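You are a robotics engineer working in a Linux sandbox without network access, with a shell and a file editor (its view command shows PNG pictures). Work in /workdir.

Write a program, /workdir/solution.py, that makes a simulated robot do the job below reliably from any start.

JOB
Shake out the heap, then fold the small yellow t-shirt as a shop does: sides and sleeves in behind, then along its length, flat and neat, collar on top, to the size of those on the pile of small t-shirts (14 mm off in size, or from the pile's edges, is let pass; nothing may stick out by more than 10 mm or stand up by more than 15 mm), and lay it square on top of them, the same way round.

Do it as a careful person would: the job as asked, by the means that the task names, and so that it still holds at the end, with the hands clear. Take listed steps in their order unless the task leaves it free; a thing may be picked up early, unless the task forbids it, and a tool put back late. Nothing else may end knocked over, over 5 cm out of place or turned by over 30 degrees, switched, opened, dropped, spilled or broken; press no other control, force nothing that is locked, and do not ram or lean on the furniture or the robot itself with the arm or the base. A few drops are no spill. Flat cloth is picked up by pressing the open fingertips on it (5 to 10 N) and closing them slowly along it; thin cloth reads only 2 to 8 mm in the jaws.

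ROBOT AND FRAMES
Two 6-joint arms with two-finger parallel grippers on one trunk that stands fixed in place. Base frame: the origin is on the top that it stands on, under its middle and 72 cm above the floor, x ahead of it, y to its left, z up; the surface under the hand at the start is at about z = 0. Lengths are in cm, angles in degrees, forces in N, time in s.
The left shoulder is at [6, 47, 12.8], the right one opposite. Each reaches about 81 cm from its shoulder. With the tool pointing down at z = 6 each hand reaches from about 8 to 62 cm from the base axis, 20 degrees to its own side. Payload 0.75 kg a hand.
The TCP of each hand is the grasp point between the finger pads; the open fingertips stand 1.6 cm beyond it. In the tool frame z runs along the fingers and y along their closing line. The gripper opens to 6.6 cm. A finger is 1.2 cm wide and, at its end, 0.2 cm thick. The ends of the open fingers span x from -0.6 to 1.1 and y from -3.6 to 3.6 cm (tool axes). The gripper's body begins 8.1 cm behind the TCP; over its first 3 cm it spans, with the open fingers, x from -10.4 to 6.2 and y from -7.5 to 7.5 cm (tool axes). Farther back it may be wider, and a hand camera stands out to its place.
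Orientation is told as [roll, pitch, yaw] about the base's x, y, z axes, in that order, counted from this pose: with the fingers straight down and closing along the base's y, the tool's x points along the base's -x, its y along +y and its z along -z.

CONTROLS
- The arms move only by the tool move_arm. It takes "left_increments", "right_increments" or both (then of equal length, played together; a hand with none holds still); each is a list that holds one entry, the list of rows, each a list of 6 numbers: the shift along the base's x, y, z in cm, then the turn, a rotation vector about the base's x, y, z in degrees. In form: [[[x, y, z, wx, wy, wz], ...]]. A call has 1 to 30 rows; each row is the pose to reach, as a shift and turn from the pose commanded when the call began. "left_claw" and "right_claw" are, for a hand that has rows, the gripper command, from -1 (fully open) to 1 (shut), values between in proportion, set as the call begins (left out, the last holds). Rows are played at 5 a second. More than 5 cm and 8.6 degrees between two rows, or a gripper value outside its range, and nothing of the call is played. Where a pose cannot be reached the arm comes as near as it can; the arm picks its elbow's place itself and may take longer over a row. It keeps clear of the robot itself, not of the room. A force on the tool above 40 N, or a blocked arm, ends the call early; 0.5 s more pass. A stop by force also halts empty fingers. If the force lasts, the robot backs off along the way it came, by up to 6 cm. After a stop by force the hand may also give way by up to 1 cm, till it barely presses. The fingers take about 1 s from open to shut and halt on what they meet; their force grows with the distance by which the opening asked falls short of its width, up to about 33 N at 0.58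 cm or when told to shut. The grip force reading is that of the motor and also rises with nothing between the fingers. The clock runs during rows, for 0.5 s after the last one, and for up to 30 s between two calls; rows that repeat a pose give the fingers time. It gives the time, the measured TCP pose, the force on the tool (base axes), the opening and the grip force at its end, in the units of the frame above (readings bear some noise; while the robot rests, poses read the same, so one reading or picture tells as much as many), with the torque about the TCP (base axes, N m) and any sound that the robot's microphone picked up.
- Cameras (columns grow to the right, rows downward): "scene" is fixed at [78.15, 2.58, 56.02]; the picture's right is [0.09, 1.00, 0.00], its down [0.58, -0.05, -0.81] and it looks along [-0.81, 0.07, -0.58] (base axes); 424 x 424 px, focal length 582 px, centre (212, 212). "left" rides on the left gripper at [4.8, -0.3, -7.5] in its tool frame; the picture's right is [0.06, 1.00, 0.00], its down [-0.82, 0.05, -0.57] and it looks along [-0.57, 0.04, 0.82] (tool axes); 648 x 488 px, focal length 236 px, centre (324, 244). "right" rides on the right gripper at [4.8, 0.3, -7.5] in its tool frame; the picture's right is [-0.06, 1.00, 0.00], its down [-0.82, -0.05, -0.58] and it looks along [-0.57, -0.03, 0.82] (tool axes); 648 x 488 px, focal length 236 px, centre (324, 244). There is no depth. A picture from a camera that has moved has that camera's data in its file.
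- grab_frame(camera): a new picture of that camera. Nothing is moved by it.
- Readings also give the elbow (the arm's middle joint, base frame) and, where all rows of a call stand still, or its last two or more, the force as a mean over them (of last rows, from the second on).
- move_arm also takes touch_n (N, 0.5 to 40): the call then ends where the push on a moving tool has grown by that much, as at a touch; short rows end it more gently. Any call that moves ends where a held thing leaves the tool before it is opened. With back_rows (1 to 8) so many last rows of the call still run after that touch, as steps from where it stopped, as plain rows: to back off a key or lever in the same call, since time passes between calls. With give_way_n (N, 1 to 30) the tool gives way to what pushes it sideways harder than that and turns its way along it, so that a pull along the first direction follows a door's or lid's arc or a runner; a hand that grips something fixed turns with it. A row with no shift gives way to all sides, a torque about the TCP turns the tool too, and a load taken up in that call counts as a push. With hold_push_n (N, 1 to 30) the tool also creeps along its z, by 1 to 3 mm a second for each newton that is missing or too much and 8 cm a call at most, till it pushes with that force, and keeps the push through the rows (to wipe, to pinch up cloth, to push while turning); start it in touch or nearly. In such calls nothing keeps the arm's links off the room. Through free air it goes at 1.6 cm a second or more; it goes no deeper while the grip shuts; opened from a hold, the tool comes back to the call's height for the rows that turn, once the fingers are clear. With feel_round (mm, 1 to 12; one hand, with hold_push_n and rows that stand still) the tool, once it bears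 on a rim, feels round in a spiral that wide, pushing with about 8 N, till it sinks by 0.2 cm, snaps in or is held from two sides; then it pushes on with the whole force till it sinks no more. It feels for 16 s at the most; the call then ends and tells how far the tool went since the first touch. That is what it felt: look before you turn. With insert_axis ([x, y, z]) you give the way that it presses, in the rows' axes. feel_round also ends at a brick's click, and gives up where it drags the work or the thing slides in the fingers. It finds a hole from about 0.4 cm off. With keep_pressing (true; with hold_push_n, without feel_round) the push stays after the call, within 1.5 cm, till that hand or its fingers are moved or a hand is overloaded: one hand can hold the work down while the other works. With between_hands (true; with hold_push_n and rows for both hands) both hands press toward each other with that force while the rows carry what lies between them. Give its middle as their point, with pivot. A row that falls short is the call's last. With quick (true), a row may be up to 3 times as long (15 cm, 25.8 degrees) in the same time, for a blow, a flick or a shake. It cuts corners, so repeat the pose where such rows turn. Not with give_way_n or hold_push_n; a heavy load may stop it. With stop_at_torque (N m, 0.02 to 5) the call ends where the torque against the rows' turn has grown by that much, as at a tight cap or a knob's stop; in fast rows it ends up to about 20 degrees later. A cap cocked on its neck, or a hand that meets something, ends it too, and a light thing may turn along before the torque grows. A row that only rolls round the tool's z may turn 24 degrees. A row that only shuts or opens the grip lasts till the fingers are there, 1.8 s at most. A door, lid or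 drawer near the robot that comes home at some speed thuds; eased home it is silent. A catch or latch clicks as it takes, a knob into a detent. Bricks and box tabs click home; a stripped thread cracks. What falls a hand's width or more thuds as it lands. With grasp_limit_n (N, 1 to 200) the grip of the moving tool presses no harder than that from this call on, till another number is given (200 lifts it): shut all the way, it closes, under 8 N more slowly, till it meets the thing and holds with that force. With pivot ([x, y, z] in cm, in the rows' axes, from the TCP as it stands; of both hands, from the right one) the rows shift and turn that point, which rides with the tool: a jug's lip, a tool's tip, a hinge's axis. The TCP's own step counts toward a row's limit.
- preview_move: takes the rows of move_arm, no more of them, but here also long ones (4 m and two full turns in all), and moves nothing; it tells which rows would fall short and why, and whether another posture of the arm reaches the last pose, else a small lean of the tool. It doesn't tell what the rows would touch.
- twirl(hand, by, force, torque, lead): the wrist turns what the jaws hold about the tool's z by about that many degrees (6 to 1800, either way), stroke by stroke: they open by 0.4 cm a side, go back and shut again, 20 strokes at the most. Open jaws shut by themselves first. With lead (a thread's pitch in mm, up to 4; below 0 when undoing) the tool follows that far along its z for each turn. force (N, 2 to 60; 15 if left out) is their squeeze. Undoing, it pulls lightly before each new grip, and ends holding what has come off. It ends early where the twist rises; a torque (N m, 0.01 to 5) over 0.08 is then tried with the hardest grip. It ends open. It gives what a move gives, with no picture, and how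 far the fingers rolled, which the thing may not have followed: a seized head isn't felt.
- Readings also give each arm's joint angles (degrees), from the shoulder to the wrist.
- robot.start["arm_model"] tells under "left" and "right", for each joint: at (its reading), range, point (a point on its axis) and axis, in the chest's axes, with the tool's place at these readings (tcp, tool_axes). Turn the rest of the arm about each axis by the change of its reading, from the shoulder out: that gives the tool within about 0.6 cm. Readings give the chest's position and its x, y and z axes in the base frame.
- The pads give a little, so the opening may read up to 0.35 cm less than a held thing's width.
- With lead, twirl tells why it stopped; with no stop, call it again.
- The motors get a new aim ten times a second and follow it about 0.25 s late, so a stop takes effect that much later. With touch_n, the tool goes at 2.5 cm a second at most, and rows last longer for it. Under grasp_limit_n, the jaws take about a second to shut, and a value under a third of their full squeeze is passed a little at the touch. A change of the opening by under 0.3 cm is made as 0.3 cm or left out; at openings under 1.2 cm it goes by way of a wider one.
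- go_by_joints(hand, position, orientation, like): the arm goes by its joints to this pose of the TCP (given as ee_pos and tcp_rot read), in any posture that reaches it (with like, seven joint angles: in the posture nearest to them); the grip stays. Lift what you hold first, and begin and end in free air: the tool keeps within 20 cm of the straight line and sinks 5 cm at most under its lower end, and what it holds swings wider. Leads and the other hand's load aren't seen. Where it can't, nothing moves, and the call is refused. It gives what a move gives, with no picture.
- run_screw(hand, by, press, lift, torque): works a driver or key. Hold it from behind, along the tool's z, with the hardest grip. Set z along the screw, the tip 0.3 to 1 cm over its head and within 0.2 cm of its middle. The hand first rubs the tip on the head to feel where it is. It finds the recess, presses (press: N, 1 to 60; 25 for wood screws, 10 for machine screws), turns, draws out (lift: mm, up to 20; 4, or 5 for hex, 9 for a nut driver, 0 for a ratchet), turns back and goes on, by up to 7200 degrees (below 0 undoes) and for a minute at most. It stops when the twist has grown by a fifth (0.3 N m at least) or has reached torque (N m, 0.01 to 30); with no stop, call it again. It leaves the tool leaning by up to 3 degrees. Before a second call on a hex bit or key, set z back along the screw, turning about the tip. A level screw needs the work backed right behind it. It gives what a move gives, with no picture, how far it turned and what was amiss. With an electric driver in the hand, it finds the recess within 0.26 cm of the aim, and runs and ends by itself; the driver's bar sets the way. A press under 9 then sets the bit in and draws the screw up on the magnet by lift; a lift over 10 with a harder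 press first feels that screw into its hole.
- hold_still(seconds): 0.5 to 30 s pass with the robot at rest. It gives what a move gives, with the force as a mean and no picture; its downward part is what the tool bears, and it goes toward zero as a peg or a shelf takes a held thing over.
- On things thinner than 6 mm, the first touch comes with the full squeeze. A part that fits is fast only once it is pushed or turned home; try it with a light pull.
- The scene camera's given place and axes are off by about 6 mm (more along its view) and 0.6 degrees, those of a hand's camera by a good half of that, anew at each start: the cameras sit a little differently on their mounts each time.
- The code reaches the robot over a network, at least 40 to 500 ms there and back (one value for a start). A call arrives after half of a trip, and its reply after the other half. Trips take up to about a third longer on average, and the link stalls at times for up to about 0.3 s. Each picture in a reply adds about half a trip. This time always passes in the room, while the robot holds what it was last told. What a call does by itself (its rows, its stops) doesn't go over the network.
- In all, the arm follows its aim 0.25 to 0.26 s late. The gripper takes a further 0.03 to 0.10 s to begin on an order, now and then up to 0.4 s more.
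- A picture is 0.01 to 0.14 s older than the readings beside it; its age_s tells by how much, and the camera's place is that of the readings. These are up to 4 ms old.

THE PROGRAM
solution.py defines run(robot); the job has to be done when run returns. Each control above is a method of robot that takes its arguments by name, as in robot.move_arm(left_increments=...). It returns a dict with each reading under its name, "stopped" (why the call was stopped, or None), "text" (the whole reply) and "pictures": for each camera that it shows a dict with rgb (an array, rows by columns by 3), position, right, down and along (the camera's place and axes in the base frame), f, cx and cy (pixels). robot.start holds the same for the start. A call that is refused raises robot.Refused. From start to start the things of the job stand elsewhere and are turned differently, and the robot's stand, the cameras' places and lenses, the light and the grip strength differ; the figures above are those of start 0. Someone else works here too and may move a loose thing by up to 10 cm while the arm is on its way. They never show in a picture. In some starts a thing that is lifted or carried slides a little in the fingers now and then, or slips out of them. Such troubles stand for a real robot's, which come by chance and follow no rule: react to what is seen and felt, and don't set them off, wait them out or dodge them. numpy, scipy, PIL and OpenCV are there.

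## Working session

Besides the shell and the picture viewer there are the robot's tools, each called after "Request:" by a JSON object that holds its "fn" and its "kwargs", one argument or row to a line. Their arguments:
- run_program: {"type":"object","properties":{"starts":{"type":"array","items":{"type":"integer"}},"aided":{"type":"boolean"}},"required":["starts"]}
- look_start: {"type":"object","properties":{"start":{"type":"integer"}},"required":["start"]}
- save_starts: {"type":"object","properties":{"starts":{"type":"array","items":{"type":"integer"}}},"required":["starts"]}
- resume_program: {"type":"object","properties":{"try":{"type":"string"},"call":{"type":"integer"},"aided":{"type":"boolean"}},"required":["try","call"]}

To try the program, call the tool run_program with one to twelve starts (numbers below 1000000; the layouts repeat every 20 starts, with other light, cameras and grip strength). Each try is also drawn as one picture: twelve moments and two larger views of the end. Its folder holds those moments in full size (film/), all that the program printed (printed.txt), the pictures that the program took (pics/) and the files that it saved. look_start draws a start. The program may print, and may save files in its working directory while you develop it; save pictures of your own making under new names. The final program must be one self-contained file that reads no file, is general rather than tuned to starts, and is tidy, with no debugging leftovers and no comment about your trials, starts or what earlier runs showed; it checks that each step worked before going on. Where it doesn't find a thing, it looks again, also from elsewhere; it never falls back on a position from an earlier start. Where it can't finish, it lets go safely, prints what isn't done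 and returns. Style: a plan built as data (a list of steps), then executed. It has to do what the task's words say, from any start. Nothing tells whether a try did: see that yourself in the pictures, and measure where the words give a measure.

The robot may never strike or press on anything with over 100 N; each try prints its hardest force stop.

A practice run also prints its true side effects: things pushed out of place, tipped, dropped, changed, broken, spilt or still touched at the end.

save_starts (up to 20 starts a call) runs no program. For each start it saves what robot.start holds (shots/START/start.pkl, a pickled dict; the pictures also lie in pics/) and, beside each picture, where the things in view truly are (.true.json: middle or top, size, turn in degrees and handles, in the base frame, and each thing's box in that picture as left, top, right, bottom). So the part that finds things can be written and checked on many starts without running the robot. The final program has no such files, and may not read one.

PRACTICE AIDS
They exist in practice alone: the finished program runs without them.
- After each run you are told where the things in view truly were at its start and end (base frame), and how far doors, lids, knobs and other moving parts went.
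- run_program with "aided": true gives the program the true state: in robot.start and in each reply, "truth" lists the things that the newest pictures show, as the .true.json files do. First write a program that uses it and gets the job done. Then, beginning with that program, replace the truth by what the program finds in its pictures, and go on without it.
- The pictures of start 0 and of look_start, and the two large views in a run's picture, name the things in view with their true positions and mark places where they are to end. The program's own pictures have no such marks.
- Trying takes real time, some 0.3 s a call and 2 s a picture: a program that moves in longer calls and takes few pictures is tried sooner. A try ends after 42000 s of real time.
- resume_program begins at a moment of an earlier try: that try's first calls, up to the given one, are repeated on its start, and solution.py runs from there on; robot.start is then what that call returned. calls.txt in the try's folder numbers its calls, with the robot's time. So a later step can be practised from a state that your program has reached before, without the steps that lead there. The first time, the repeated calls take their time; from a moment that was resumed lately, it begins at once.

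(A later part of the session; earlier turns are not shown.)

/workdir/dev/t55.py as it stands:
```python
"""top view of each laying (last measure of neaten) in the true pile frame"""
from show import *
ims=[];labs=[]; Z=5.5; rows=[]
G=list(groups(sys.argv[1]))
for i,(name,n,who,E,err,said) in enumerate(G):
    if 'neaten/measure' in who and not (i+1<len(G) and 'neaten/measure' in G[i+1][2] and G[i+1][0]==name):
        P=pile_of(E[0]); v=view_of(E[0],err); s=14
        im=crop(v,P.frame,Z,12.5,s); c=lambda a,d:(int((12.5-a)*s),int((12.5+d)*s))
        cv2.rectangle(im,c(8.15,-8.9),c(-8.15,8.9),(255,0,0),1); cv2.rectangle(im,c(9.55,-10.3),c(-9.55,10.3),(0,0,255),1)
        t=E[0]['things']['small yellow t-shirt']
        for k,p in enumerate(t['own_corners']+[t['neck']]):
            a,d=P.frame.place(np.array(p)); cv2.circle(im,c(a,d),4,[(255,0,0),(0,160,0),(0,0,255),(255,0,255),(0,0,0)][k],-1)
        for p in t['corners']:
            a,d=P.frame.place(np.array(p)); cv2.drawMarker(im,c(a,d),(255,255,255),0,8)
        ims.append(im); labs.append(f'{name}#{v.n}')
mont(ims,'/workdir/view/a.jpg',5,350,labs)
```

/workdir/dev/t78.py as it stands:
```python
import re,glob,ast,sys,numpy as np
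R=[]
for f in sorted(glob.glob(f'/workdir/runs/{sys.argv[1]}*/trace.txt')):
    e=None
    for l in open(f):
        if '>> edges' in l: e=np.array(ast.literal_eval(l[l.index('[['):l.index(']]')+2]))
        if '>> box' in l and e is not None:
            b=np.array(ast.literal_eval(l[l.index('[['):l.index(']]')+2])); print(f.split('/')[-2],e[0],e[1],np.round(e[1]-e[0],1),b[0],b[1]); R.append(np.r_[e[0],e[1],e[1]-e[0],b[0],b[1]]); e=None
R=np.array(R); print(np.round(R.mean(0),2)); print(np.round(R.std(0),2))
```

Request:
{"fn": "run_program", "kwargs": {
  "starts": [220,221,223,224,225,228,229,230,232,234,235,237],
  "aided": true
}}

```text
start 220: the program ran to its end; ended at 695 s after 399 calls; force stops 0; side effects: none; picture: runs/025_start220/film.png
truly, at the start (base frame, cm): small yellow t-shirt middle [35.6, 7.1, 2.1], its own corners (two of the hem, then the upper outer ends) [[42.1, -0.5, 0.2], [41.7, 4.7, 2.2], [45.3, 14.6, 0.3], [25.8, 5.3, 0.1]], the middle of its top edge [40.3, 14.9, 0.8], 26% lying open; folded white t-shirt middle [29.0, -26.8, 3.0], turned -112.0 degrees; folded pink t-shirt middle [29.2, -27.2, 1.0], turned -113.0 degrees; top towel arm middle [71.7, 31.3, 35.0], turned to 12.0 degrees (shut 0.0, open 122.0)
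truly, at the end (base frame, cm): small yellow t-shirt middle [30.2, -27.0, 5.2], its own corners (two of the hem, then the upper outer ends) [[37.4, -26.8, 4.6], [35.0, -30.5, 4.7], [34.1, -25.9, 4.6], [32.9, -29.0, 5.5]], the middle of its top edge [38.8, -30.2, 4.4], 29% lying open; folded white t-shirt middle [31.2, -27.1, 3.0], turned -111.0 degrees; folded pink t-shirt middle [31.1, -27.2, 1.0], turned -113.0 degrees
truly, parts that move: top towel arm turns from 0 (shut) to 122 (open) degrees: 12 at the start, 12 to 12 on the way, 12 at the end; lowest towel arm turns from 0 (shut) to 122 (open) degrees: 42 at the start, 42 to 42 on the way, 42 at the end
Could not pat the shirt flat and neat: the folded shirt is 14 mm off the pile's edge
Could not shake the shirt out and lay it face up: stopped in row 1 (right hand): the held thing left the tool; the commanded pose is now the measured one
The shirt lies folded on the pile.

start 221: the program ran to its end; ended at 639 s after 370 calls; force stops 0; side effects: none; picture: runs/025_start221/film.png
truly, at the start (base frame, cm): small yellow t-shirt middle [35.6, 7.6, 2.1], its own corners (two of the hem, then the upper outer ends) [[36.0, 17.5, 0.2], [32.7, 13.5, 2.2], [23.3, 8.7, 0.3], [43.9, 2.1, 0.1]], the middle of its top edge [26.8, 5.0, 0.8], 26% lying open; folded white t-shirt middle [27.6, -42.1, 3.0], turned -107.0 degrees; folded pink t-shirt middle [27.8, -42.4, 1.0], turned -108.0 degrees
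truly, at the end (base frame, cm): small yellow t-shirt middle [29.5, -42.0, 5.2], its own corners (two of the hem, then the upper outer ends) [[36.2, -38.2, 5.1], [36.2, -48.9, 4.4], [30.8, -41.7, 4.6], [34.9, -41.3, 5.0]], the middle of its top edge [38.8, -42.6, 4.2], 31% lying open
truly, parts that move: top towel arm turns from 0 (shut) to 122 (open) degrees: 12 at the start, 12 to 12 on the way, 12 at the end; lowest towel arm turns from 0 (shut) to 122 (open) degrees: 42 at the start, 42 to 42 on the way, 42 at the end
Could not pat the shirt flat and neat: the folded shirt is 15 mm off in size
Could not shake the shirt out and lay it face up: stopped in row 2 (right hand): the held thing left the tool; the commanded pose is now the measured one
Not done: the folded shirt is 15 mm off in size

start 223: the program ran to its end; ended at 572 s after 329 calls; force stops 0; side effects: none; picture: runs/025_start223/film.png
truly, at the start (base frame, cm): small yellow t-shirt middle [35.6, 7.0, 2.1], its own corners (two of the hem, then the upper outer ends) [[40.4, -1.7, 0.2], [41.1, 3.5, 2.2], [46.6, 12.5, 0.3], [25.6, 7.3, 0.1]], the middle of its top edge [41.7, 13.8, 0.8], 27% lying open; folded white t-shirt middle [28.0, -32.2, 3.0], turned -97.0 degrees; folded pink t-shirt middle [28.3, -32.5, 1.0], turned -99.0 degrees; glass cloth middle [74.2, 21.5, 16.1], its own corners [[80.5, 31.3, 5.9], [66.7, 13.7, 5.7], [67.9, 12.6, 6.0], [82.0, 29.5, 6.0]], 13% lying open; top towel arm middle [71.7, 31.3, 35.0], turned to 12.0 degrees (shut 0.0, open 122.0); lowest towel arm middle [76.5, 24.4, 26.0], turned to 42.0 degrees (shut 0.0, open 122.0)
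truly, at the end (base frame, cm): small yellow t-shirt middle [28.3, -29.2, 5.3], its own corners (two of the hem, then the upper outer ends) [[34.1, -30.5, 5.1], [31.2, -36.8, 4.2], [31.9, -30.5, 4.8], [33.9, -27.6, 5.1]], the middle of its top edge [37.4, -30.7, 4.3], 30% lying open; folded white t-shirt middle [28.9, -29.9, 3.0], turned -106.0 degrees; folded pink t-shirt middle [29.2, -29.9, 1.0], turned -107.0 degrees
truly, parts that move: top towel arm turns from 0 (shut) to 122 (open) degrees: 12 at the start, 12 to 12 on the way, 12 at the end; lowest towel arm turns from 0 (shut) to 122 (open) degrees: 42 at the start, 42 to 42 on the way, 42 at the end
Could not pat the shirt flat and neat: the folded shirt is 16 mm off in size and is 16 mm off the pile's edge and sticks out by 11 mm
The shirt lies folded on the pile.

start 224: the program ran to its end; ended at 2137 s after 1323 calls; force stops 0; side effects: none; picture: runs/025_start224/film.png
truly, at the start (base frame, cm): small yellow t-shirt middle [40.7, 2.1, 2.1], its own corners (two of the hem, then the upper outer ends) [[49.9, -1.6, 0.2], [47.2, 2.8, 2.2], [45.9, 13.3, 0.3], [32.8, -3.9, 0.1]], the middle of its top edge [41.2, 11.3, 0.8], 26% lying open
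truly, at the end (base frame, cm): small yellow t-shirt middle [26.0, -46.0, 5.2], its own corners (two of the hem, then the upper outer ends) [[31.7, -42.8, 5.0], [33.4, -49.1, 4.4], [28.3, -42.5, 4.7], [27.8, -42.7, 5.3]], the middle of its top edge [35.0, -47.5, 4.2], 29% lying open
truly, parts that move: lowest towel arm turns from 0 (shut) to 122 (open) degrees: 42 at the start, 42 to 42 on the way, 42 at the end; top towel arm turns from 0 (shut) to 122 (open) degrees: 12 at the start, 12 to 12 on the way, 12 at the end
Could not pat the shirt flat and neat: the folded shirt is 14 mm off in size
Could not pat the shirt flat and neat: the folded shirt sticks out by 14 mm
Could not pat the shirt flat and neat: the folded shirt is 20 mm off in size and is 14 mm off the pile's edge and sticks out by 11 mm
Could not pat the shirt flat and neat: the folded shirt is 16 mm off in size and sticks out by 12 mm
Could not pat the shirt flat and neat: the folded shirt is 17 mm off in size and is 14 mm off the pile's edge
Could not slide the pile back to its place: the pile does not get there
The shirt lies folded on the pile.

start 225: the program ran to its end; ended at 1638 s after 1017 calls; force stops 0; side effects: none; picture: runs/025_start225/film.png
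truly, at the start (base frame, cm): small yellow t-shirt middle [35.2, 7.4, 2.1], its own corners (two of the hem, then the upper outer ends) [[25.3, 8.2, 0.2], [29.2, 4.8, 2.2], [33.6, -4.8, 0.3], [41.0, 15.5, 0.1]], the middle of its top edge [37.4, -1.5, 0.8], 26% lying open; folded white t-shirt middle [28.9, -29.0, 3.0], turned -58.0 degrees; folded pink t-shirt middle [29.3, -29.1, 1.0], turned -59.0 degrees
truly, at the end (base frame, cm): small yellow t-shirt middle [27.2, -29.4, 5.3], its own corners (two of the hem, then the upper outer ends) [[32.4, -24.3, 5.1], [34.0, -30.1, 4.6], [30.0, -25.6, 4.6], [31.1, -26.5, 4.8]], the middle of its top edge [35.8, -26.0, 4.2], 30% lying open; folded white t-shirt middle [28.5, -28.7, 3.0], turned -65.0 degrees; folded pink t-shirt middle [28.6, -28.9, 1.0], turned -66.0 degrees
truly, parts that move: lowest towel arm turns from 0 (shut) to 122 (open) degrees: 42 at the start, 42 to 42 on the way, 42 at the end; top towel arm turns from 0 (shut) to 122 (open) degrees: 12 at the start, 12 to 12 on the way, 12 at the end; second towel arm turns from 0 (shut) to 122 (open) degrees: 77 at the start, 77 to 77 on the way, 77 at the end
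Could not pat the shirt flat and neat: the folded shirt is 17 mm off in size
Could not shake the shirt out and lay it face up: stopped in row 2 (left hand): the held thing left the tool; the commanded pose is now the measured one
Could not pat the shirt flat and neat: the folded shirt is 18 mm off in size and sticks out by 13 mm
Could not pat the shirt flat and neat: the folded shirt is 17 mm off in size and is 16 mm off the pile's edge
Could not pat the shirt flat and neat: the folded shirt is 15 mm off in size
Could not pat the shirt flat and neat: the folded shirt is 14 mm off in size and sticks out by 10 mm
The shirt lies folded on the pile.

start 228: the program ran to its end; ended at 246 s after 154 calls; force stops 0; side effects: none; picture: runs/025_start228/film.png
truly, at the start (base frame, cm): small yellow t-shirt middle [35.2, 7.3, 2.1], its own corners (two of the hem, then the upper outer ends) [[26.0, 3.6, 0.2], [31.0, 2.3, 2.2], [39.2, -4.4, 0.3], [36.8, 17.1, 0.1]], the middle of its top edge [41.2, 0.3, 0.8], 27% lying open; folded white t-shirt middle [30.1, -40.9, 3.0], turned -78.0 degrees; folded pink t-shirt middle [30.5, -41.1, 1.0], turned -79.0 degrees; top towel arm middle [71.7, 31.3, 35.0], turned to 12.0 degrees (shut 0.0, open 122.0)
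truly, at the end (base frame, cm): small yellow t-shirt middle [29.2, -40.7, 5.3], its own corners (two of the hem, then the upper outer ends) [[35.6, -33.7, 4.8], [36.9, -42.4, 4.4], [31.7, -38.4, 4.4], [31.9, -38.3, 5.5]], the middle of its top edge [37.7, -38.3, 4.4], 29% lying open; folded white t-shirt middle [29.7, -40.3, 3.0], turned -76.0 degrees
truly, parts that move: top towel arm turns from 0 (shut) to 122 (open) degrees: 12 at the start, 12 to 12 on the way, 12 at the end; lowest towel arm turns from 0 (shut) to 122 (open) degrees: 42 at the start, 42 to 42 on the way, 42 at the end
The shirt lies folded on the pile.

start 229: the program ran to its end; ended at 264 s after 154 calls; force stops 0; side effects: none; picture: runs/025_start229/film.png
truly, at the start (base frame, cm): small yellow t-shirt middle [35.2, 7.3, 2.1], its own corners (two of the hem, then the upper outer ends) [[25.3, 6.5, 0.2], [29.7, 3.8, 2.2], [35.7, -4.9, 0.3], [39.5, 16.3, 0.1]], the middle of its top edge [38.9, -1.0, 0.8], 27% lying open; folded white t-shirt middle [31.1, -24.8, 3.0], turned -127.0 degrees; folded pink t-shirt middle [31.2, -25.2, 1.0], turned -128.0 degrees; glass cloth middle [74.2, 21.5, 16.1], its own corners [[80.5, 31.3, 5.9], [66.7, 13.7, 5.7], [67.9, 12.6, 6.0], [82.0, 29.5, 6.0]], 13% lying open; lowest towel arm middle [76.5, 24.4, 26.0], turned to 42.0 degrees (shut 0.0, open 122.0)
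truly, at the end (base frame, cm): small yellow t-shirt middle [30.3, -24.6, 5.3], its own corners (two of the hem, then the upper outer ends) [[37.7, -25.0, 4.8], [35.0, -29.9, 4.8], [31.8, -27.2, 5.6], [34.8, -24.1, 4.8]], the middle of its top edge [37.6, -30.2, 4.5], 29% lying open; folded white t-shirt middle [30.8, -25.0, 3.0], turned -120.0 degrees; folded pink t-shirt middle [31.0, -25.0, 1.0], turned -121.0 degrees
truly, parts that move: lowest towel arm turns from 0 (shut) to 122 (open) degrees: 42 at the start, 42 to 42 on the way, 42 at the end; top towel arm turns from 0 (shut) to 122 (open) degrees: 12 at the start, 12 to 12 on the way, 12 at the end
The shirt lies folded on the pile.

start 230: the program ran to its end; ended at 334 s after 161 calls; force stops 0; side effects: none; picture: runs/025_start230/film.png
truly, at the start (base frame, cm): small yellow t-shirt middle [35.4, 7.5, 2.1], its own corners (two of the hem, then the upper outer ends) [[29.2, 15.3, 0.2], [29.4, 10.1, 2.2], [25.4, 0.4, 0.3], [45.2, 8.9, 0.1]], the middle of its top edge [30.5, -0.2, 0.8], 27% lying open; folded white t-shirt middle [36.2, -32.7, 3.0], turned -53.0 degrees; folded pink t-shirt middle [36.6, -32.8, 1.0], turned -55.0 degrees
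truly, at the end (base frame, cm): small yellow t-shirt middle [36.9, -32.2, 5.4], its own corners (two of the hem, then the upper outer ends) [[40.3, -24.8, 4.5], [42.1, -28.8, 4.9], [38.3, -30.6, 5.1], [39.4, -28.2, 5.0]], the middle of its top edge [44.3, -27.0, 4.5], 29% lying open; folded white t-shirt middle [37.9, -31.5, 3.0], turned -55.0 degrees; folded pink t-shirt middle [38.1, -31.2, 1.0], turned -56.0 degrees
truly, parts that move: lowest towel arm turns from 0 (shut) to 122 (open) degrees: 42 at the start, 42 to 42 on the way, 42 at the end; top towel arm turns from 0 (shut) to 122 (open) degrees: 12 at the start, 12 to 12 on the way, 12 at the end
The shirt lies folded on the pile.

start 232: the program ran to its end; ended at 1152 s after 742 calls; force stops 0; side effects: none; picture: runs/025_start232/film.png
truly, at the start (base frame, cm): small yellow t-shirt middle [35.7, 7.5, 2.1], its own corners (two of the hem, then the upper outer ends) [[40.8, 16.0, 0.2], [36.0, 14.0, 2.2], [25.5, 14.3, 0.3], [40.5, -1.2, 0.1]], the middle of its top edge [26.7, 9.4, 0.8], 27% lying open; folded white t-shirt middle [29.1, -32.9, 3.0], turned -71.0 degrees; folded pink t-shirt middle [29.5, -33.1, 1.0], turned -72.0 degrees; glass cloth middle [74.2, 21.5, 16.1], its own corners [[80.5, 31.3, 5.9], [66.7, 13.7, 5.7], [67.9, 12.6, 6.0], [82.0, 29.5, 6.0]], 13% lying open; lowest towel arm middle [76.5, 24.4, 26.0], turned to 42.0 degrees (shut 0.0, open 122.0)
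truly, at the end (base frame, cm): small yellow t-shirt middle [27.9, -32.5, 5.3], its own corners (two of the hem, then the upper outer ends) [[33.1, -28.0, 5.0], [35.7, -34.0, 4.8], [31.2, -29.3, 4.6], [30.4, -28.4, 5.2]], the middle of its top edge [36.5, -29.5, 4.3], 29% lying open; folded white t-shirt middle [28.6, -32.3, 3.0], turned -68.0 degrees; top towel arm middle [71.7, 31.3, 35.0], turned to 12.0 degrees (shut 0.0, open 122.0)
truly, parts that move: lowest towel arm turns from 0 (shut) to 122 (open) degrees: 42 at the start, 42 to 42 on the way, 42 at the end; top towel arm turns from 0 (shut) to 122 (open) degrees: 12 at the start, 12 to 12 on the way, 12 at the end; second towel arm turns from 0 (shut) to 122 (open) degrees: 77 at the start, 77 to 77 on the way, 77 at the end
Could not pat the shirt flat and neat: the folded shirt is 14 mm off in size and is 15 mm off the pile's edge
Could not shake the shirt out and lay it face up: stopped in row 2 (right hand): the held thing left the tool; the commanded pose is now the measured one
Could not pat the shirt flat and neat: the folded shirt is 14 mm off in size
Could not pat the shirt flat and neat: the folded shirt sticks out by 10 mm
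The shirt lies folded on the pile.

start 234: the program ran to its end; ended at 1180 s after 716 calls; force stops 0; side effects: none; picture: runs/025_start234/film.png
truly, at the start (base frame, cm): small yellow t-shirt middle [35.6, 7.1, 2.1], its own corners (two of the hem, then the upper outer ends) [[42.0, -0.6, 0.2], [41.7, 4.6, 2.2], [45.5, 14.4, 0.3], [25.8, 5.5, 0.1]], the middle of its top edge [40.4, 14.8, 0.8], 27% lying open; folded white t-shirt middle [36.5, -41.6, 3.0], turned -73.0 degrees; folded pink t-shirt middle [36.8, -41.8, 1.0], turned -74.0 degrees; glass cloth middle [74.2, 21.5, 16.1], its own corners [[80.5, 31.3, 5.9], [66.7, 13.7, 5.7], [67.9, 12.6, 6.0], [82.0, 29.5, 6.0]], 13% lying open; lowest towel arm middle [76.5, 24.4, 26.0], turned to 42.0 degrees (shut 0.0, open 122.0)
truly, at the end (base frame, cm): small yellow t-shirt middle [35.0, -41.2, 5.4], its own corners (two of the hem, then the upper outer ends) [[39.4, -35.1, 4.3], [43.5, -43.5, 4.3], [36.7, -38.3, 5.0], [37.3, -36.3, 4.9]], the middle of its top edge [44.0, -39.8, 4.3], 29% lying open; folded white t-shirt middle [35.6, -41.3, 3.0], turned -73.0 degrees
truly, parts that move: lowest towel arm turns from 0 (shut) to 122 (open) degrees: 42 at the start, 42 to 42 on the way, 42 at the end; top towel arm turns from 0 (shut) to 122 (open) degrees: 12 at the start, 12 to 12 on the way, 12 at the end
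Could not pat the shirt flat and neat: the folded shirt is 16 mm off in size
Could not take the shirt off the pile: stopped in row 3 (right hand): the held thing left the tool; the commanded pose is now the measured one
Could not shake the shirt out and lay it face up: the cloth is not in the fingers
Could not pat the shirt flat and neat: the folded shirt is 17 mm off in size
Could not take the shirt off the pile: the cloth is not in the fingers
Could not pat the shirt flat and neat: the folded shirt is 18 mm off in size
The shirt lies folded on the pile.

start 235: the program ran to its end; ended at 289 s after 169 calls; force stops 0; side effects: none; picture: runs/025_start235/film.png
truly, at the start (base frame, cm): small yellow t-shirt middle [35.7, 7.2, 2.1], its own corners (two of the hem, then the upper outer ends) [[45.2, 4.1, 0.2], [42.2, 8.3, 2.2], [40.0, 18.7, 0.3], [28.3, 0.5, 0.1]], the middle of its top edge [35.6, 16.3, 0.8], 26% lying open; top towel arm middle [71.7, 31.3, 35.0], turned to 12.0 degrees (shut 0.0, open 122.0); glass cloth middle [74.2, 21.5, 16.1], its own corners [[80.5, 31.3, 5.9], [66.7, 13.7, 5.7], [67.9, 12.6, 6.0], [82.0, 29.5, 6.0]], 13% lying open; lowest towel arm middle [76.5, 24.4, 26.0], turned to 42.0 degrees (shut 0.0, open 122.0); folded white t-shirt middle [29.2, -41.0, 3.0], turned -91.0 degrees; folded pink t-shirt middle [29.5, -41.3, 1.0], turned -92.0 degrees
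truly, at the end (base frame, cm): small yellow t-shirt middle [28.2, -40.3, 5.3], its own corners (two of the hem, then the upper outer ends) [[35.1, -37.9, 4.4], [34.1, -44.8, 4.3], [32.7, -46.6, 5.1], [31.0, -40.1, 5.2]], the middle of its top edge [37.6, -40.1, 4.3], 29% lying open; folded white t-shirt middle [29.2, -39.7, 3.0], turned -88.0 degrees
truly, parts that move: top towel arm turns from 0 (shut) to 122 (open) degrees: 12 at the start, 12 to 12 on the way, 12 at the end; lowest towel arm turns from 0 (shut) to 122 (open) degrees: 42 at the start, 42 to 42 on the way, 42 at the end
The shirt lies folded on the pile.

start 237: the program ran to its end; ended at 745 s after 391 calls; force stops 0; side effects: none; picture: runs/025_start237/film.png
truly, at the start (base frame, cm): small yellow t-shirt middle [35.3, 7.5, 2.1], its own corners (two of the hem, then the upper outer ends) [[27.9, 14.2, 0.2], [29.0, 9.1, 2.2], [26.7, -1.2, 0.3], [44.8, 10.5, 0.1]], the middle of its top edge [31.8, -0.9, 0.8], 27% lying open; folded white t-shirt middle [35.3, -25.9, 3.0], turned -122.0 degrees; folded pink t-shirt middle [35.4, -26.3, 1.0], turned -123.0 degrees; top towel arm middle [71.7, 31.3, 35.0], turned to 12.0 degrees (shut 0.0, open 122.0)
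truly, at the end (base frame, cm): small yellow t-shirt middle [35.2, -25.2, 5.3], its own corners (two of the hem, then the upper outer ends) [[40.9, -25.4, 5.2], [40.6, -32.7, 4.7], [39.1, -28.0, 5.2], [38.9, -24.7, 4.5]], the middle of its top edge [43.1, -30.1, 4.2], 29% lying open; folded white t-shirt middle [36.1, -25.2, 3.0], turned -112.0 degrees; folded pink t-shirt middle [36.3, -25.2, 1.0], turned -113.0 degrees
truly, parts that move: top towel arm turns from 0 (shut) to 122 (open) degrees: 12 at the start, 12 to 12 on the way, 12 at the end; lowest towel arm turns from 0 (shut) to 122 (open) degrees: 42 at the start, 42 to 42 on the way, 42 at the end; second towel arm turns from 0 (shut) to 122 (open) degrees: 77 at the start, 77 to 77 on the way, 77 at the end
Could not pat the shirt flat and neat: the folded shirt is 17 mm off in size
Could not shake the shirt out and lay it face up: stopped in row 2 (right hand): the held thing left the tool; the commanded pose is now the measured one
The shirt lies folded on the pile.
```

```bash
cd /workdir; for s in 220 221 223 224 225 228 229 230 232 234 235 237; do echo "== $s"; grep '>>' runs/025_start$s/trace.txt | grep 'box\|trim\|folded length' | cut -c6-110; done
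```

```text
== 220
folded length -0.2 34.8 14.7
box [[-0.0, 0.3, 0.3, -0.1], [-0.6, -0.2, -0.0, -1.6]] [1.6 1.6 0.6 1.2] [6.2 7.2] 1 top 7.4 ['is 16 mm o
box [[0.2, 0.3, 0.3, 0.0], [-0.5, -0.2, 0.1, -1.4]] [1.3 1.4 0.6 1.1] [6.1 7.1] 1 top 7.3 ["is 14 mm off 
trim 14.76 -0.09
folded length 0.1 34.7 14.5
box [[-1.0, 0.7, 0.4, 0.4], [-1.3, -0.0, 0.1, -0.4]] [1.4 1.3 0.7 1.1] [6.2 7.1] 0 top 7.3 ['is 14 mm off
box [[-0.9, 0.7, 0.4, 0.6], [-1.3, 0.0, 0.2, -0.2]] [1.3 1.3 0.7 0.9] [6.1 6.9] 0 top 7.1 []
box [[-0.9, 0.6, 0.5, 0.6], [-1.2, -0.1, 0.2, -0.1]] [1.4 1.2 0.7 0.9] [6.1 6.9] 0 top 7.1 []
== 221
folded length 0.1 35.2 14.7
box [[-0.2, -0.3, 0.4, 0.4], [-0.9, -0.6, 0.2, -0.4]] [1.5 0.9 0.6 1.2] [6.6 7.2] 1 top 7.1 ['is 15 mm of
box [[-0.1, -0.4, 0.4, 0.4], [-0.9, -0.6, 0.2, -0.4]] [1.5 0.9 0.5 1.1] [6.5 7.1] 2 top 6.9 ['is 15 mm of
trim 14.84 -0.08
folded length -0.2 34.8 15.8
box [[0.8, 0.7, 0.6, 0.1], [0.0, 0.4, 0.3, -0.5]] [1.5 0.8 0.5 1.1] [6.4 7.1] 3 top 7.2 ['is 15 mm off in
box [[0.5, 0.8, 0.7, 0.0], [-0.0, 0.5, 0.5, -0.6]] [1.3 0.8 0.5 1.1] [6.3 7.1] 2 top 7.3 []
box [[0.8, 0.7, 0.6, 0.2], [-0.2, 0.5, 0.4, -0.6]] [1.5 0.8 0.9 1.1] [6.3 7.1] 2 top 7.3 ['is 15 mm off i
== 223
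folded length 0.1 34.4 14.1
box [[-0.1, 0.4, 1.2, -1.1], [-0.9, -0.8, 0.8, -1.5]] [1.7 1.5 1.  0.9] [6.5 6.9] -2 top 7.2 ['is 17 mm o
box [[-0.1, 0.5, 1.2, -1.1], [-0.8, -0.8, 0.8, -1.6]] [1.6 1.6 1.1 0.8] [6.4 6.8] -2 top 7.1 ['is 16 mm o
trim 14.44 -0.14
folded length 0.0 34.7 15.4
box [[0.5, 0.8, 0.2, 0.3], [0.2, 0.1, -0.1, -0.3]] [1.3 0.8 0.6 0.9] [6.3 6.9] 0 top 7.1 []
box [[0.8, 0.6, 0.1, 0.3], [0.2, 0.0, -0.2, -0.2]] [1.3 0.8 0.6 1. ] [6.3 7. ] 1 top 7.1 []
== 224
folded length -0.1 34.6 14.9
box [[-0.3, -0.6, 0.4, 0.4], [-0.6, -0.8, 0.1, -0.6]] [1.5 0.8 0.3 1.4] [6.2 7.4] 1 top 7.5 ['is 15 mm of
box [[-0.3, -0.4, 0.4, 0.6], [-0.7, -0.7, 0.1, -0.5]] [1.4 0.7 0.4 1.3] [6.1 7.3] 0 top 7.4 ['is 14 mm of
trim 14.67 -0.1
folded length -0.0 34.7 15.4
box [[0.3, 1.0, 0.3, -0.0], [-1.0, 0.6, 0.1, -0.8]] [1.3 1.  1.4 1.3] [6.4 7.3] -1 top 7.5 ['sticks out b
box [[0.3, 1.0, 0.4, 0.1], [-1.0, 0.6, 0.2, -0.8]] [1.3 1.  1.4 1.1] [6.3 7.1] -1 top 7.3 ['sticks out by
trim 15.41 -0.09
folded length -0.1 35.1 16.0
box [[0.7, 1.4, 0.6, 0.1], [0.1, 0.3, 0.2, -0.5]] [2.  1.4 1.2 0.9] [6.4 6.9] 2 top 7.2 ['is 20 mm off in
box [[0.6, 1.4, 0.8, 0.1], [0.1, 0.4, 0.5, -0.4]] [2.  1.4 1.1 0.8] [6.3 6.8] 1 top 7.2 ['is 20 mm off in
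trim 16.61 0.13
folded length -0.0 34.8 14.0
box [[0.3, 1.4, 0.4, 0.1], [-1.4, 0.4, -0.0, -0.7]] [1.7 1.4 1.5 1.5] [6.4 7.5] 4 top 7.5 ['is 17 mm off 
box [[0.5, 1.1, 0.4, 0.1], [-1.0, 0.3, 0.1, -0.6]] [1.6 1.1 1.2 1.3] [6.3 7.3] 3 top 7.4 ['is 16 mm off i
trim 15.39 0.15
folded length 0.2 34.8 14.7
box [[-0.9, 0.1, 0.9, -0.3], [-1.5, -0.2, 0.6, -1.2]] [1.7 1.5 0.4 1.2] [6.5 7.2] -4 top 7.3 ['is 17 mm o
box [[-0.9, 0.2, 0.9, -0.5], [-1.4, -0.3, 0.6, -1.2]] [1.7 1.4 0.5 1.1] [6.4 7.1] -3 top 7.2 ['is 17 mm o
trim 14.41 0.0
folded length -0.1 34.7 15.7
box [[-0.1, 0.5, 0.6, -0.1], [-0.3, 0.2, 0.3, -1.6]] [1.4 1.6 0.3 1.3] [6.  7.3] 0 top 7.3 ['is 14 mm off
box [[-0.2, 0.6, 0.6, -0.2], [-0.4, 0.2, 0.4, -1.5]] [1.1 1.5 0.3 1.2] [6.  7.2] -1 top 7.2 ["is 15 mm of
box [[-0.3, 0.5, 0.7, -0.2], [-0.7, 0.0, 0.5, -1.0]] [0.6 1.  0.4 1.4] [6.  7.4] -2 top 7.5 []
== 225
folded length 0.2 34.6 14.0
box [[-0.4, -0.5, 0.4, 0.2], [-1.1, -0.7, 0.2, -0.9]] [1.8 1.1 0.6 1.2] [6.3 7.2] 2 top 7.3 ['is 18 mm of
box [[-0.3, -0.2, 0.5, 0.2], [-1.1, -0.6, 0.2, -0.9]] [1.7 1.1 0.6 1.1] [6.2 7.1] 2 top 7.2 ['is 17 mm of
trim 14.27 -0.17
folded length -0.1 34.7 13.6
box [[-0.0, -0.6, 0.5, -0.1], [-0.7, -1.1, 0.2, -1.0]] [1.9 1.1 0.7 1. ] [6.5 7. ] 2 top 7.3 ['is 19 mm o
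box [[-0.1, 0.1, 0.5, -0.1], [-0.7, -1.0, 0.3, -1.1]] [1.8 1.1 1.3 1. ] [6.4 7. ] 2 top 7.3 ['is 18 mm of
trim 14.25 -0.35
folded length 0.2 34.8 15.9
box [[0.1, 1.5, 0.6, 0.5], [-0.4, 0.6, 0.2, -0.2]] [1.6 1.5 0.8 0.7] [6.1 6.7] -1 top 6.9 ['is 16 mm off 
box [[0.1, 1.6, 0.6, 0.5], [-0.5, 0.6, 0.3, -0.3]] [1.7 1.6 0.9 0.6] [6.1 6.6] -1 top 6.8 ['is 17 mm off 
trim 15.93 -0.24
folded length 0.2 34.9 16.1
box [[0.3, 1.2, 1.1, 0.2], [-0.0, 0.4, 0.6, -0.8]] [1.5 1.2 0.6 1.1] [6.2 7.1] -3 top 7.4 ['is 15 mm off 
box [[0.5, 1.0, 1.0, 0.3], [0.2, 0.3, 0.5, -0.7]] [1.5 1.  0.6 0.9] [6.1 6.9] -3 top 7.2 ['is 15 mm off i
trim 16.23 -0.09
folded length 0.0 34.5 15.2
box [[0.1, 1.5, 0.7, -0.1], [-0.2, 0.3, 0.3, -0.9]] [1.5 1.5 1.2 1.2] [6.  7.2] -1 top 7.4 ['is 15 mm off
box [[0.1, 1.3, 0.9, -0.1], [-0.2, 0.3, 0.5, -0.9]] [1.4 1.3 1.  1.2] [6.  7.2] -1 top 7.4 ['is 14 mm off
trim 16.07 0.04
folded length 0.0 34.5 15.1
box [[0.2, 1.1, 0.7, -0.1], [-0.7, 0.2, 0.5, -0.9]] [1.3 1.1 0.9 1.2] [6.3 7.2] -1 top 7.3 []
box [[0.0, 1.2, 0.7, -0.1], [-0.8, 0.4, 0.5, -0.9]] [1.2 1.2 0.9 1.2] [6.3 7.2] -1 top 7.3 []
== 228
folded length 0.4 34.4 14.9
box [[0.7, 0.1, 0.2, 0.4], [-0.4, -0.5, -0.1, -0.7]] [0.9 0.7 0.6 1. ] [6.4 7. ] 6 top 7.1 []
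box [[0.5, 0.1, 0.1, 0.3], [-0.4, -0.5, -0.1, -0.6]] [0.9 0.6 0.6 1.3] [6.6 7.3] 5 top 7.1 []
== 229
folded length 0.1 34.8 15.2
box [[-0.0, 0.4, 0.1, 0.9], [-0.6, -0.1, -0.2, -0.1]] [1.  0.9 0.5 1. ] [6.1 7. ] -3 top 7.3 []
box [[-0.0, 0.0, 0.2, 1.1], [-0.6, -0.3, -0.1, 0.2]] [1.3 1.1 0.5 1.1] [6.2 7.1] -2 top 7.3 []
== 230
folded length -0.0 34.9 15.5
box [[-0.0, 0.1, 0.5, 0.1], [-0.7, -0.4, 0.2, -1.2]] [1.  1.2 0.3 1.5] [6.9 7.5] 4 top 7.5 ['stands up by
box [[-0.0, 0.3, 0.6, 0.2], [-0.7, -0.1, 0.4, -1.1]] [0.8 1.1 0.3 1.4] [6.6 7.4] 4 top 7.4 []
box [[-0.1, 0.3, 0.6, 0.2], [-0.7, -0.1, 0.4, -1.1]] [0.8 1.1 0.2 1.4] [6.6 7.4] 3 top 7.4 []
== 232
folded length 0.1 34.6 14.8
box [[-1.2, 0.6, 0.1, 0.7], [-1.5, 0.1, -0.3, -0.1]] [1.4 1.5 0.5 1.3] [6.5 7.3] -2 top 7.2 ['is 14 mm of
box [[-1.3, 0.6, 0.2, 0.2], [-1.5, 0.2, -0.3, -0.2]] [1.4 1.5 0.5 1.3] [6.4 7.3] -2 top 7.2 ['is 14 mm of
trim 14.73 -0.09
folded length 0.1 34.6 14.6
box [[-0.9, 0.3, 0.3, -0.3], [-1.3, -0.4, 0.1, -1.2]] [1.7 1.3 0.5 1.5] [6.5 7.5] -2 top 7.6 ['is 17 mm o
box [[-0.8, 0.4, 0.4, -0.1], [-1.3, -0.2, 0.2, -1.2]] [1.4 1.3 0.5 1.4] [6.4 7.4] -1 top 7.4 ['is 14 mm o
trim 14.53 -0.22
folded length -0.2 34.8 15.2
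box [[0.0, 0.7, 0.4, 0.1], [-0.9, 0.4, 0.0, -0.8]] [0.8 0.9 1.  1.4] [6.4 7.4] 0 top 7.3 ['sticks out by 
box [[0.1, 0.8, 0.3, 0.2], [-0.9, 0.5, 0.0, -0.6]] [0.8 0.9 1.  1.3] [6.4 7.3] 0 top 7.2 ['sticks out by 
trim 15.43 -0.2
folded length -0.0 35.0 14.6
box [[-0.7, 1.0, 0.3, 0.1], [-1.0, -0.1, 0.1, -0.5]] [1.  1.  0.8 1.1] [6.6 7.1] -2 top 7.0 []
box [[-0.6, 1.1, 0.5, 0.1], [-1.0, -0.0, 0.3, -0.6]] [1.  1.1 0.9 1.1] [6.6 7.1] -2 top 7.0 []
== 234
folded length 0.2 34.6 14.0
box [[-0.2, -0.7, 0.4, 0.5], [-0.6, -1.1, 0.1, -0.5]] [1.7 1.1 0.3 1.3] [6.3 7.3] 3 top 7.5 ['is 17 mm of
box [[-0.0, -0.7, 0.4, 0.7], [-0.5, -1.1, 0.1, -0.4]] [1.6 1.1 0.3 1.1] [6.1 7.1] 3 top 7.2 ['is 16 mm of
trim 14.47 -0.14
folded length 0.2 34.9 14.7
box [[0.8, 0.8, 1.0, 0.2], [-0.0, 0.2, 0.7, -0.3]] [1.6 1.  0.4 1.2] [6.3 7.2] 4 top 7.4 ['is 16 mm off i
box [[0.9, 0.8, 1.0, 0.4], [0.1, 0.3, 0.8, -0.2]] [1.7 1.  0.5 1.1] [6.1 7.1] 3 top 7.3 ['is 17 mm off in
trim 15.7 -0.07
folded length -0.0 34.8 16.1
box [[0.4, 1.5, 0.2, 0.4], [0.0, 0.8, -0.0, -0.5]] [1.8 1.5 0.6 0.9] [6.1 6.9] -1 top 7.0 ['is 18 mm off 
box [[0.5, 1.2, 0.2, 0.6], [0.2, 0.7, -0.1, -0.2]] [1.8 1.2 0.4 0.7] [6.  6.7] -1 top 6.9 ['is 18 mm off 
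trim 16.77 0.17
folded length 0.3 34.5 14.1
box [[0.2, -0.2, 0.0, 0.4], [-0.2, -0.6, -0.2, -0.3]] [0.8 0.6 0.4 1.4] [6.3 7.4] 0 top 7.3 []
box [[0.2, -0.3, 0.2, 0.5], [-0.4, -0.7, -0.1, -0.3]] [1.1 0.7 0.6 1.4] [6.4 7.4] -1 top 7.3 []
== 235
folded length 0.2 34.5 15.1
box [[-0.4, 1.0, 0.4, 0.5], [-0.8, 0.2, 0.1, -0.2]] [0.9 1.  0.8 1.1] [6.3 7.1] 0 top 7.2 []
box [[-0.5, 1.1, 0.6, 0.7], [-1.0, 0.2, 0.3, -0.1]] [1.2 1.1 0.8 1. ] [6.2 7. ] -1 top 7.2 []
== 237
folded length 0.3 34.8 15.3
box [[0.6, 0.9, 0.8, -0.1], [0.3, -0.0, 0.5, -1.0]] [1.6 1.  0.9 1.1] [6.2 7.1] 0 top 7.5 ['is 16 mm off 
box [[0.8, 0.9, 0.8, -0.1], [0.5, 0.1, 0.5, -1.0]] [1.7 1.  0.8 1. ] [6. 7.] 0 top 7.3 ['is 17 mm off in 
trim 16.24 0.16
folded length 0.2 34.8 14.6
box [[-0.5, 0.5, 0.2, -0.0], [-0.7, 0.2, -0.0, -0.5]] [0.5 0.7 0.3 0.9] [6.  6.9] 0 top 7.3 []
box [[-0.3, 0.2, 0.3, 0.6], [-0.6, -0.0, 0.0, -0.2]] [1.  0.6 0.3 1.1] [6.1 7.1] 0 top 7.3 []
```

```bash
cd /workdir/dev; export OMP_NUM_THREADS=1; python3 mk.py 025 > /dev/null 2>&1; sed -i "s#mont(ims,'/workdir/view/a.jpg',5,350,labs)#mont(ims,'/workdir/view/a.jpg',7 if len(ims)>20 else 5,270 if len(ims)>20 else 350,labs)#" t55.py; python3 t55.py 025; python3 t78.py 025
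```

```text
025_start220 [-7.7 -7.7 -7.5 -7.4 -7.4] [8.  7.7 7.3 7.3 8.1] [15.7 15.4 14.8 14.7 15.5] [-0.   0.3  0.3 -0.1] [-0.6 -0.2 -0.  -1.6]
025_start220 [-7.4 -7.4 -7.4 -7.4 -7.3] [7.6 7.4 7.2 7.3 7.8] [15.  14.8 14.6 14.7 15.1] [-1.   0.7  0.4  0.4] [-1.3 -0.   0.1 -0.4]
025_start221 [-7.4 -7.4 -7.5 -7.5 -7.5] [7.8 7.6 7.3 7.4 7.8] [15.2 15.  14.8 14.9 15.3] [-0.2 -0.3  0.4  0.4] [-0.9 -0.6  0.2 -0.4]
025_start221 [-8.4 -8.3 -8.2 -8.  -7.8] [7.9 7.9 7.6 7.7 8. ] [16.3 16.2 15.8 15.7 15.8] [0.8 0.7 0.6 0.1] [ 0.   0.4  0.3 -0.5]
025_start223 [-7.4 -7.2 -7.2 -7.1 -7.1] [7.6 7.4 7.  6.9 7. ] [15.  14.6 14.2 14.  14.1] [-0.1  0.4  1.2 -1.1] [-0.9 -0.8  0.8 -1.5]
025_start223 [-8.  -7.8 -7.7 -8.  -8. ] [7.8 7.8 7.8 7.6 7.6] [15.8 15.6 15.5 15.6 15.6] [0.5 0.8 0.2 0.3] [ 0.2  0.1 -0.1 -0.3]
025_start224 [-7.9 -7.6 -7.6 -7.4 -7.3] [7.9 7.7 7.3 7.2 7.1] [15.8 15.3 14.9 14.6 14.4] [-0.3 -0.6  0.4  0.4] [-0.6 -0.8  0.1 -0.6]
025_start224 [-7.7 -7.9 -7.9 -7.9 -7.6] [7.9 7.8 7.4 7.5 7.8] [15.6 15.7 15.3 15.4 15.4] [ 0.3  1.   0.3 -0. ] [-1.   0.6  0.1 -0.8]
025_start224 [-8.5 -8.7 -8.5 -8.  -7.9] [7.8 7.8 7.7 7.6 8.2] [16.3 16.5 16.2 15.6 16.1] [0.7 1.4 0.6 0.1] [ 0.1  0.3  0.2 -0.5]
025_start224 [-7.  -7.  -7.3 -7.5 -7.3] [7.2 7.4 6.8 7.4 8.3] [14.2 14.4 14.1 14.9 15.6] [0.3 1.4 0.4 0.1] [-1.4  0.4 -0.  -0.7]
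025_start224 [-7.3 -7.4 -7.4 -7.4 -7.5] [7.5 7.3 7.6 8.1 8.9] [14.8 14.7 15.  15.5 16.4] [-0.9  0.1  0.9 -0.3] [-1.5 -0.2  0.6 -1.2]
025_start224 [-7.9 -7.7 -7.6 -7.7 -7.7] [8.  8.5 8.4 8.  7.3] [15.9 16.2 16.  15.7 15. ] [-0.1  0.5  0.6 -0.1] [-0.3  0.2  0.3 -1.6]
025_start225 [-7.4 -7.4 -7.2 -7.2 -7.3] [7.8 7.5 6.8 7.3 7.6] [15.2 14.9 14.  14.5 14.9] [-0.4 -0.5  0.4  0.2] [-1.1 -0.7  0.2 -0.9]
025_start225 [-7.3 -6.9 -6.9 -7.4 -7.7] [7.4 7.1 6.9 7.4 8. ] [14.7 14.  13.8 14.8 15.7] [-0.  -0.6  0.5 -0.1] [-0.7 -1.1  0.2 -1. ]
025_start225 [-8.7 -8.5 -8.5 -8.2 -7.9] [7.8 7.9 7.5 7.5 7.9] [16.5 16.4 16.  15.7 15.8] [0.1 1.5 0.6 0.5] [-0.4  0.6  0.2 -0.2]
025_start225 [-8.4 -8.6 -8.6 -8.4 -7.9] [8.  7.8 7.6 7.6 7.7] [16.4 16.4 16.2 16.  15.6] [0.3 1.2 1.1 0.2] [-0.   0.4  0.6 -0.8]
025_start225 [-8.7 -8.  -7.8 -7.6 -7.9] [7.8 7.7 7.6 7.4 7.5] [16.5 15.7 15.4 15.  15.4] [ 0.1  1.5  0.7 -0.1] [-0.2  0.3  0.3 -0.9]
025_start225 [-8.1 -7.7 -7.6 -7.5 -7.4] [7.8 7.8 7.5 7.2 7.1] [15.9 15.5 15.1 14.7 14.5] [ 0.2  1.1  0.7 -0.1] [-0.7  0.2  0.5 -0.9]
025_start228 [-7.8 -7.7 -7.5 -7.6 -7.9] [7.9 7.6 7.6 7.4 7.5] [15.7 15.3 15.1 15.  15.4] [0.7 0.1 0.2 0.4] [-0.4 -0.5 -0.1 -0.7]
025_start229 [-7.5 -7.5 -7.5 -7.6 -7.6] [8.2 8.8 7.8 8.4 9.1] [15.7 16.3 15.3 16.  16.7] [-0.   0.4  0.1  0.9] [-0.6 -0.1 -0.2 -0.1]
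025_start230 [-7.8 -8.  -7.9 -7.8 -7.7] [7.7 7.8 7.6 7.5 7.7] [15.5 15.8 15.5 15.3 15.4] [-0.   0.1  0.5  0.1] [-0.7 -0.4  0.2 -1.2]
025_start232 [-7.7 -7.7 -7.6 -7.6 -7.5] [7.8 7.7 7.5 7.3 7.3] [15.5 15.4 15.1 14.9 14.8] [-1.2  0.6  0.1  0.7] [-1.5  0.1 -0.3 -0.1]
025_start232 [-7.6 -7.4 -7.4 -7.3 -7.6] [7.7 7.3 7.2 7.2 7.5] [15.3 14.7 14.6 14.5 15.1] [-0.9  0.3  0.3 -0.3] [-1.3 -0.4  0.1 -1.2]
025_start232 [-7.9 -8.  -7.9 -7.4 -7.2] [8.1 7.8 7.4 7.3 7.3] [16.  15.8 15.3 14.7 14.5] [0.  0.7 0.4 0.1] [-0.9  0.4  0.  -0.8]
025_start232 [-7.7 -7.6 -7.6 -7.5 -7.3] [7.7 7.5 7.2 7.2 7.6] [15.4 15.1 14.8 14.7 14.9] [-0.7  1.   0.3  0.1] [-1.  -0.1  0.1 -0.5]
025_start234 [-7.5 -7.3 -7.1 -7.2 -7.8] [7.6 7.3 6.9 7.1 7.5] [15.1 14.6 14.  14.3 15.3] [-0.2 -0.7  0.4  0.5] [-0.6 -1.1  0.1 -0.5]
025_start234 [-7.6 -7.7 -7.5 -7.3 -7.4] [7.7 7.4 7.3 7.1 7.6] [15.3 15.1 14.8 14.4 15. ] [0.8 0.8 1.  0.2] [-0.   0.2  0.7 -0.3]
025_start234 [-9.9 -9.7 -8.9 -8.5 -8.2] [7.3 7.5 7.5 7.7 8.2] [17.2 17.2 16.4 16.2 16.4] [0.4 1.5 0.2 0.4] [ 0.   0.8 -0.  -0.5]
025_start234 [-7.3 -7.1 -7.2 -7.4 -7.7] [7.3 7.2 7.1 7.3 7.7] [14.6 14.3 14.3 14.7 15.4] [ 0.2 -0.2  0.   0.4] [-0.2 -0.6 -0.2 -0.3]
025_start235 [-7.6 -7.5 -7.7 -7.8 -7.6] [7.6 7.5 7.5 7.6 7.7] [15.2 15.  15.2 15.4 15.3] [-0.4  1.   0.4  0.5] [-0.8  0.2  0.1 -0.2]
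025_start237 [-9.5 -9.3 -7.7 -7.6 -7.5] [7.7 7.6 7.9 8.6 9.4] [17.2 16.9 15.6 16.2 16.9] [ 0.6  0.9  0.8 -0.1] [ 0.3 -0.   0.5 -1. ]
025_start237 [-7.5 -7.3 -7.5 -7.6 -7.5] [7.6 7.7 7.3 7.2 7.3] [15.1 15.  14.8 14.8 14.8] [-0.5  0.5  0.2 -0. ] [-0.7  0.2 -0.  -0.5]
[-7.88 -7.78 -7.67 -7.62 -7.59  7.73  7.65  7.41  7.48  7.78 15.61 15.43
 15.08 15.1  15.38 -0.03  0.55  0.48  0.15 -0.62 -0.07  0.18 -0.71]
[0.63 0.61 0.45 0.33 0.26 0.23 0.33 0.33 0.36 0.54 0.69 0.77 0.67 0.58
 0.64 0.52 0.64 0.29 0.36 0.5  0.49 0.26 0.41]
```

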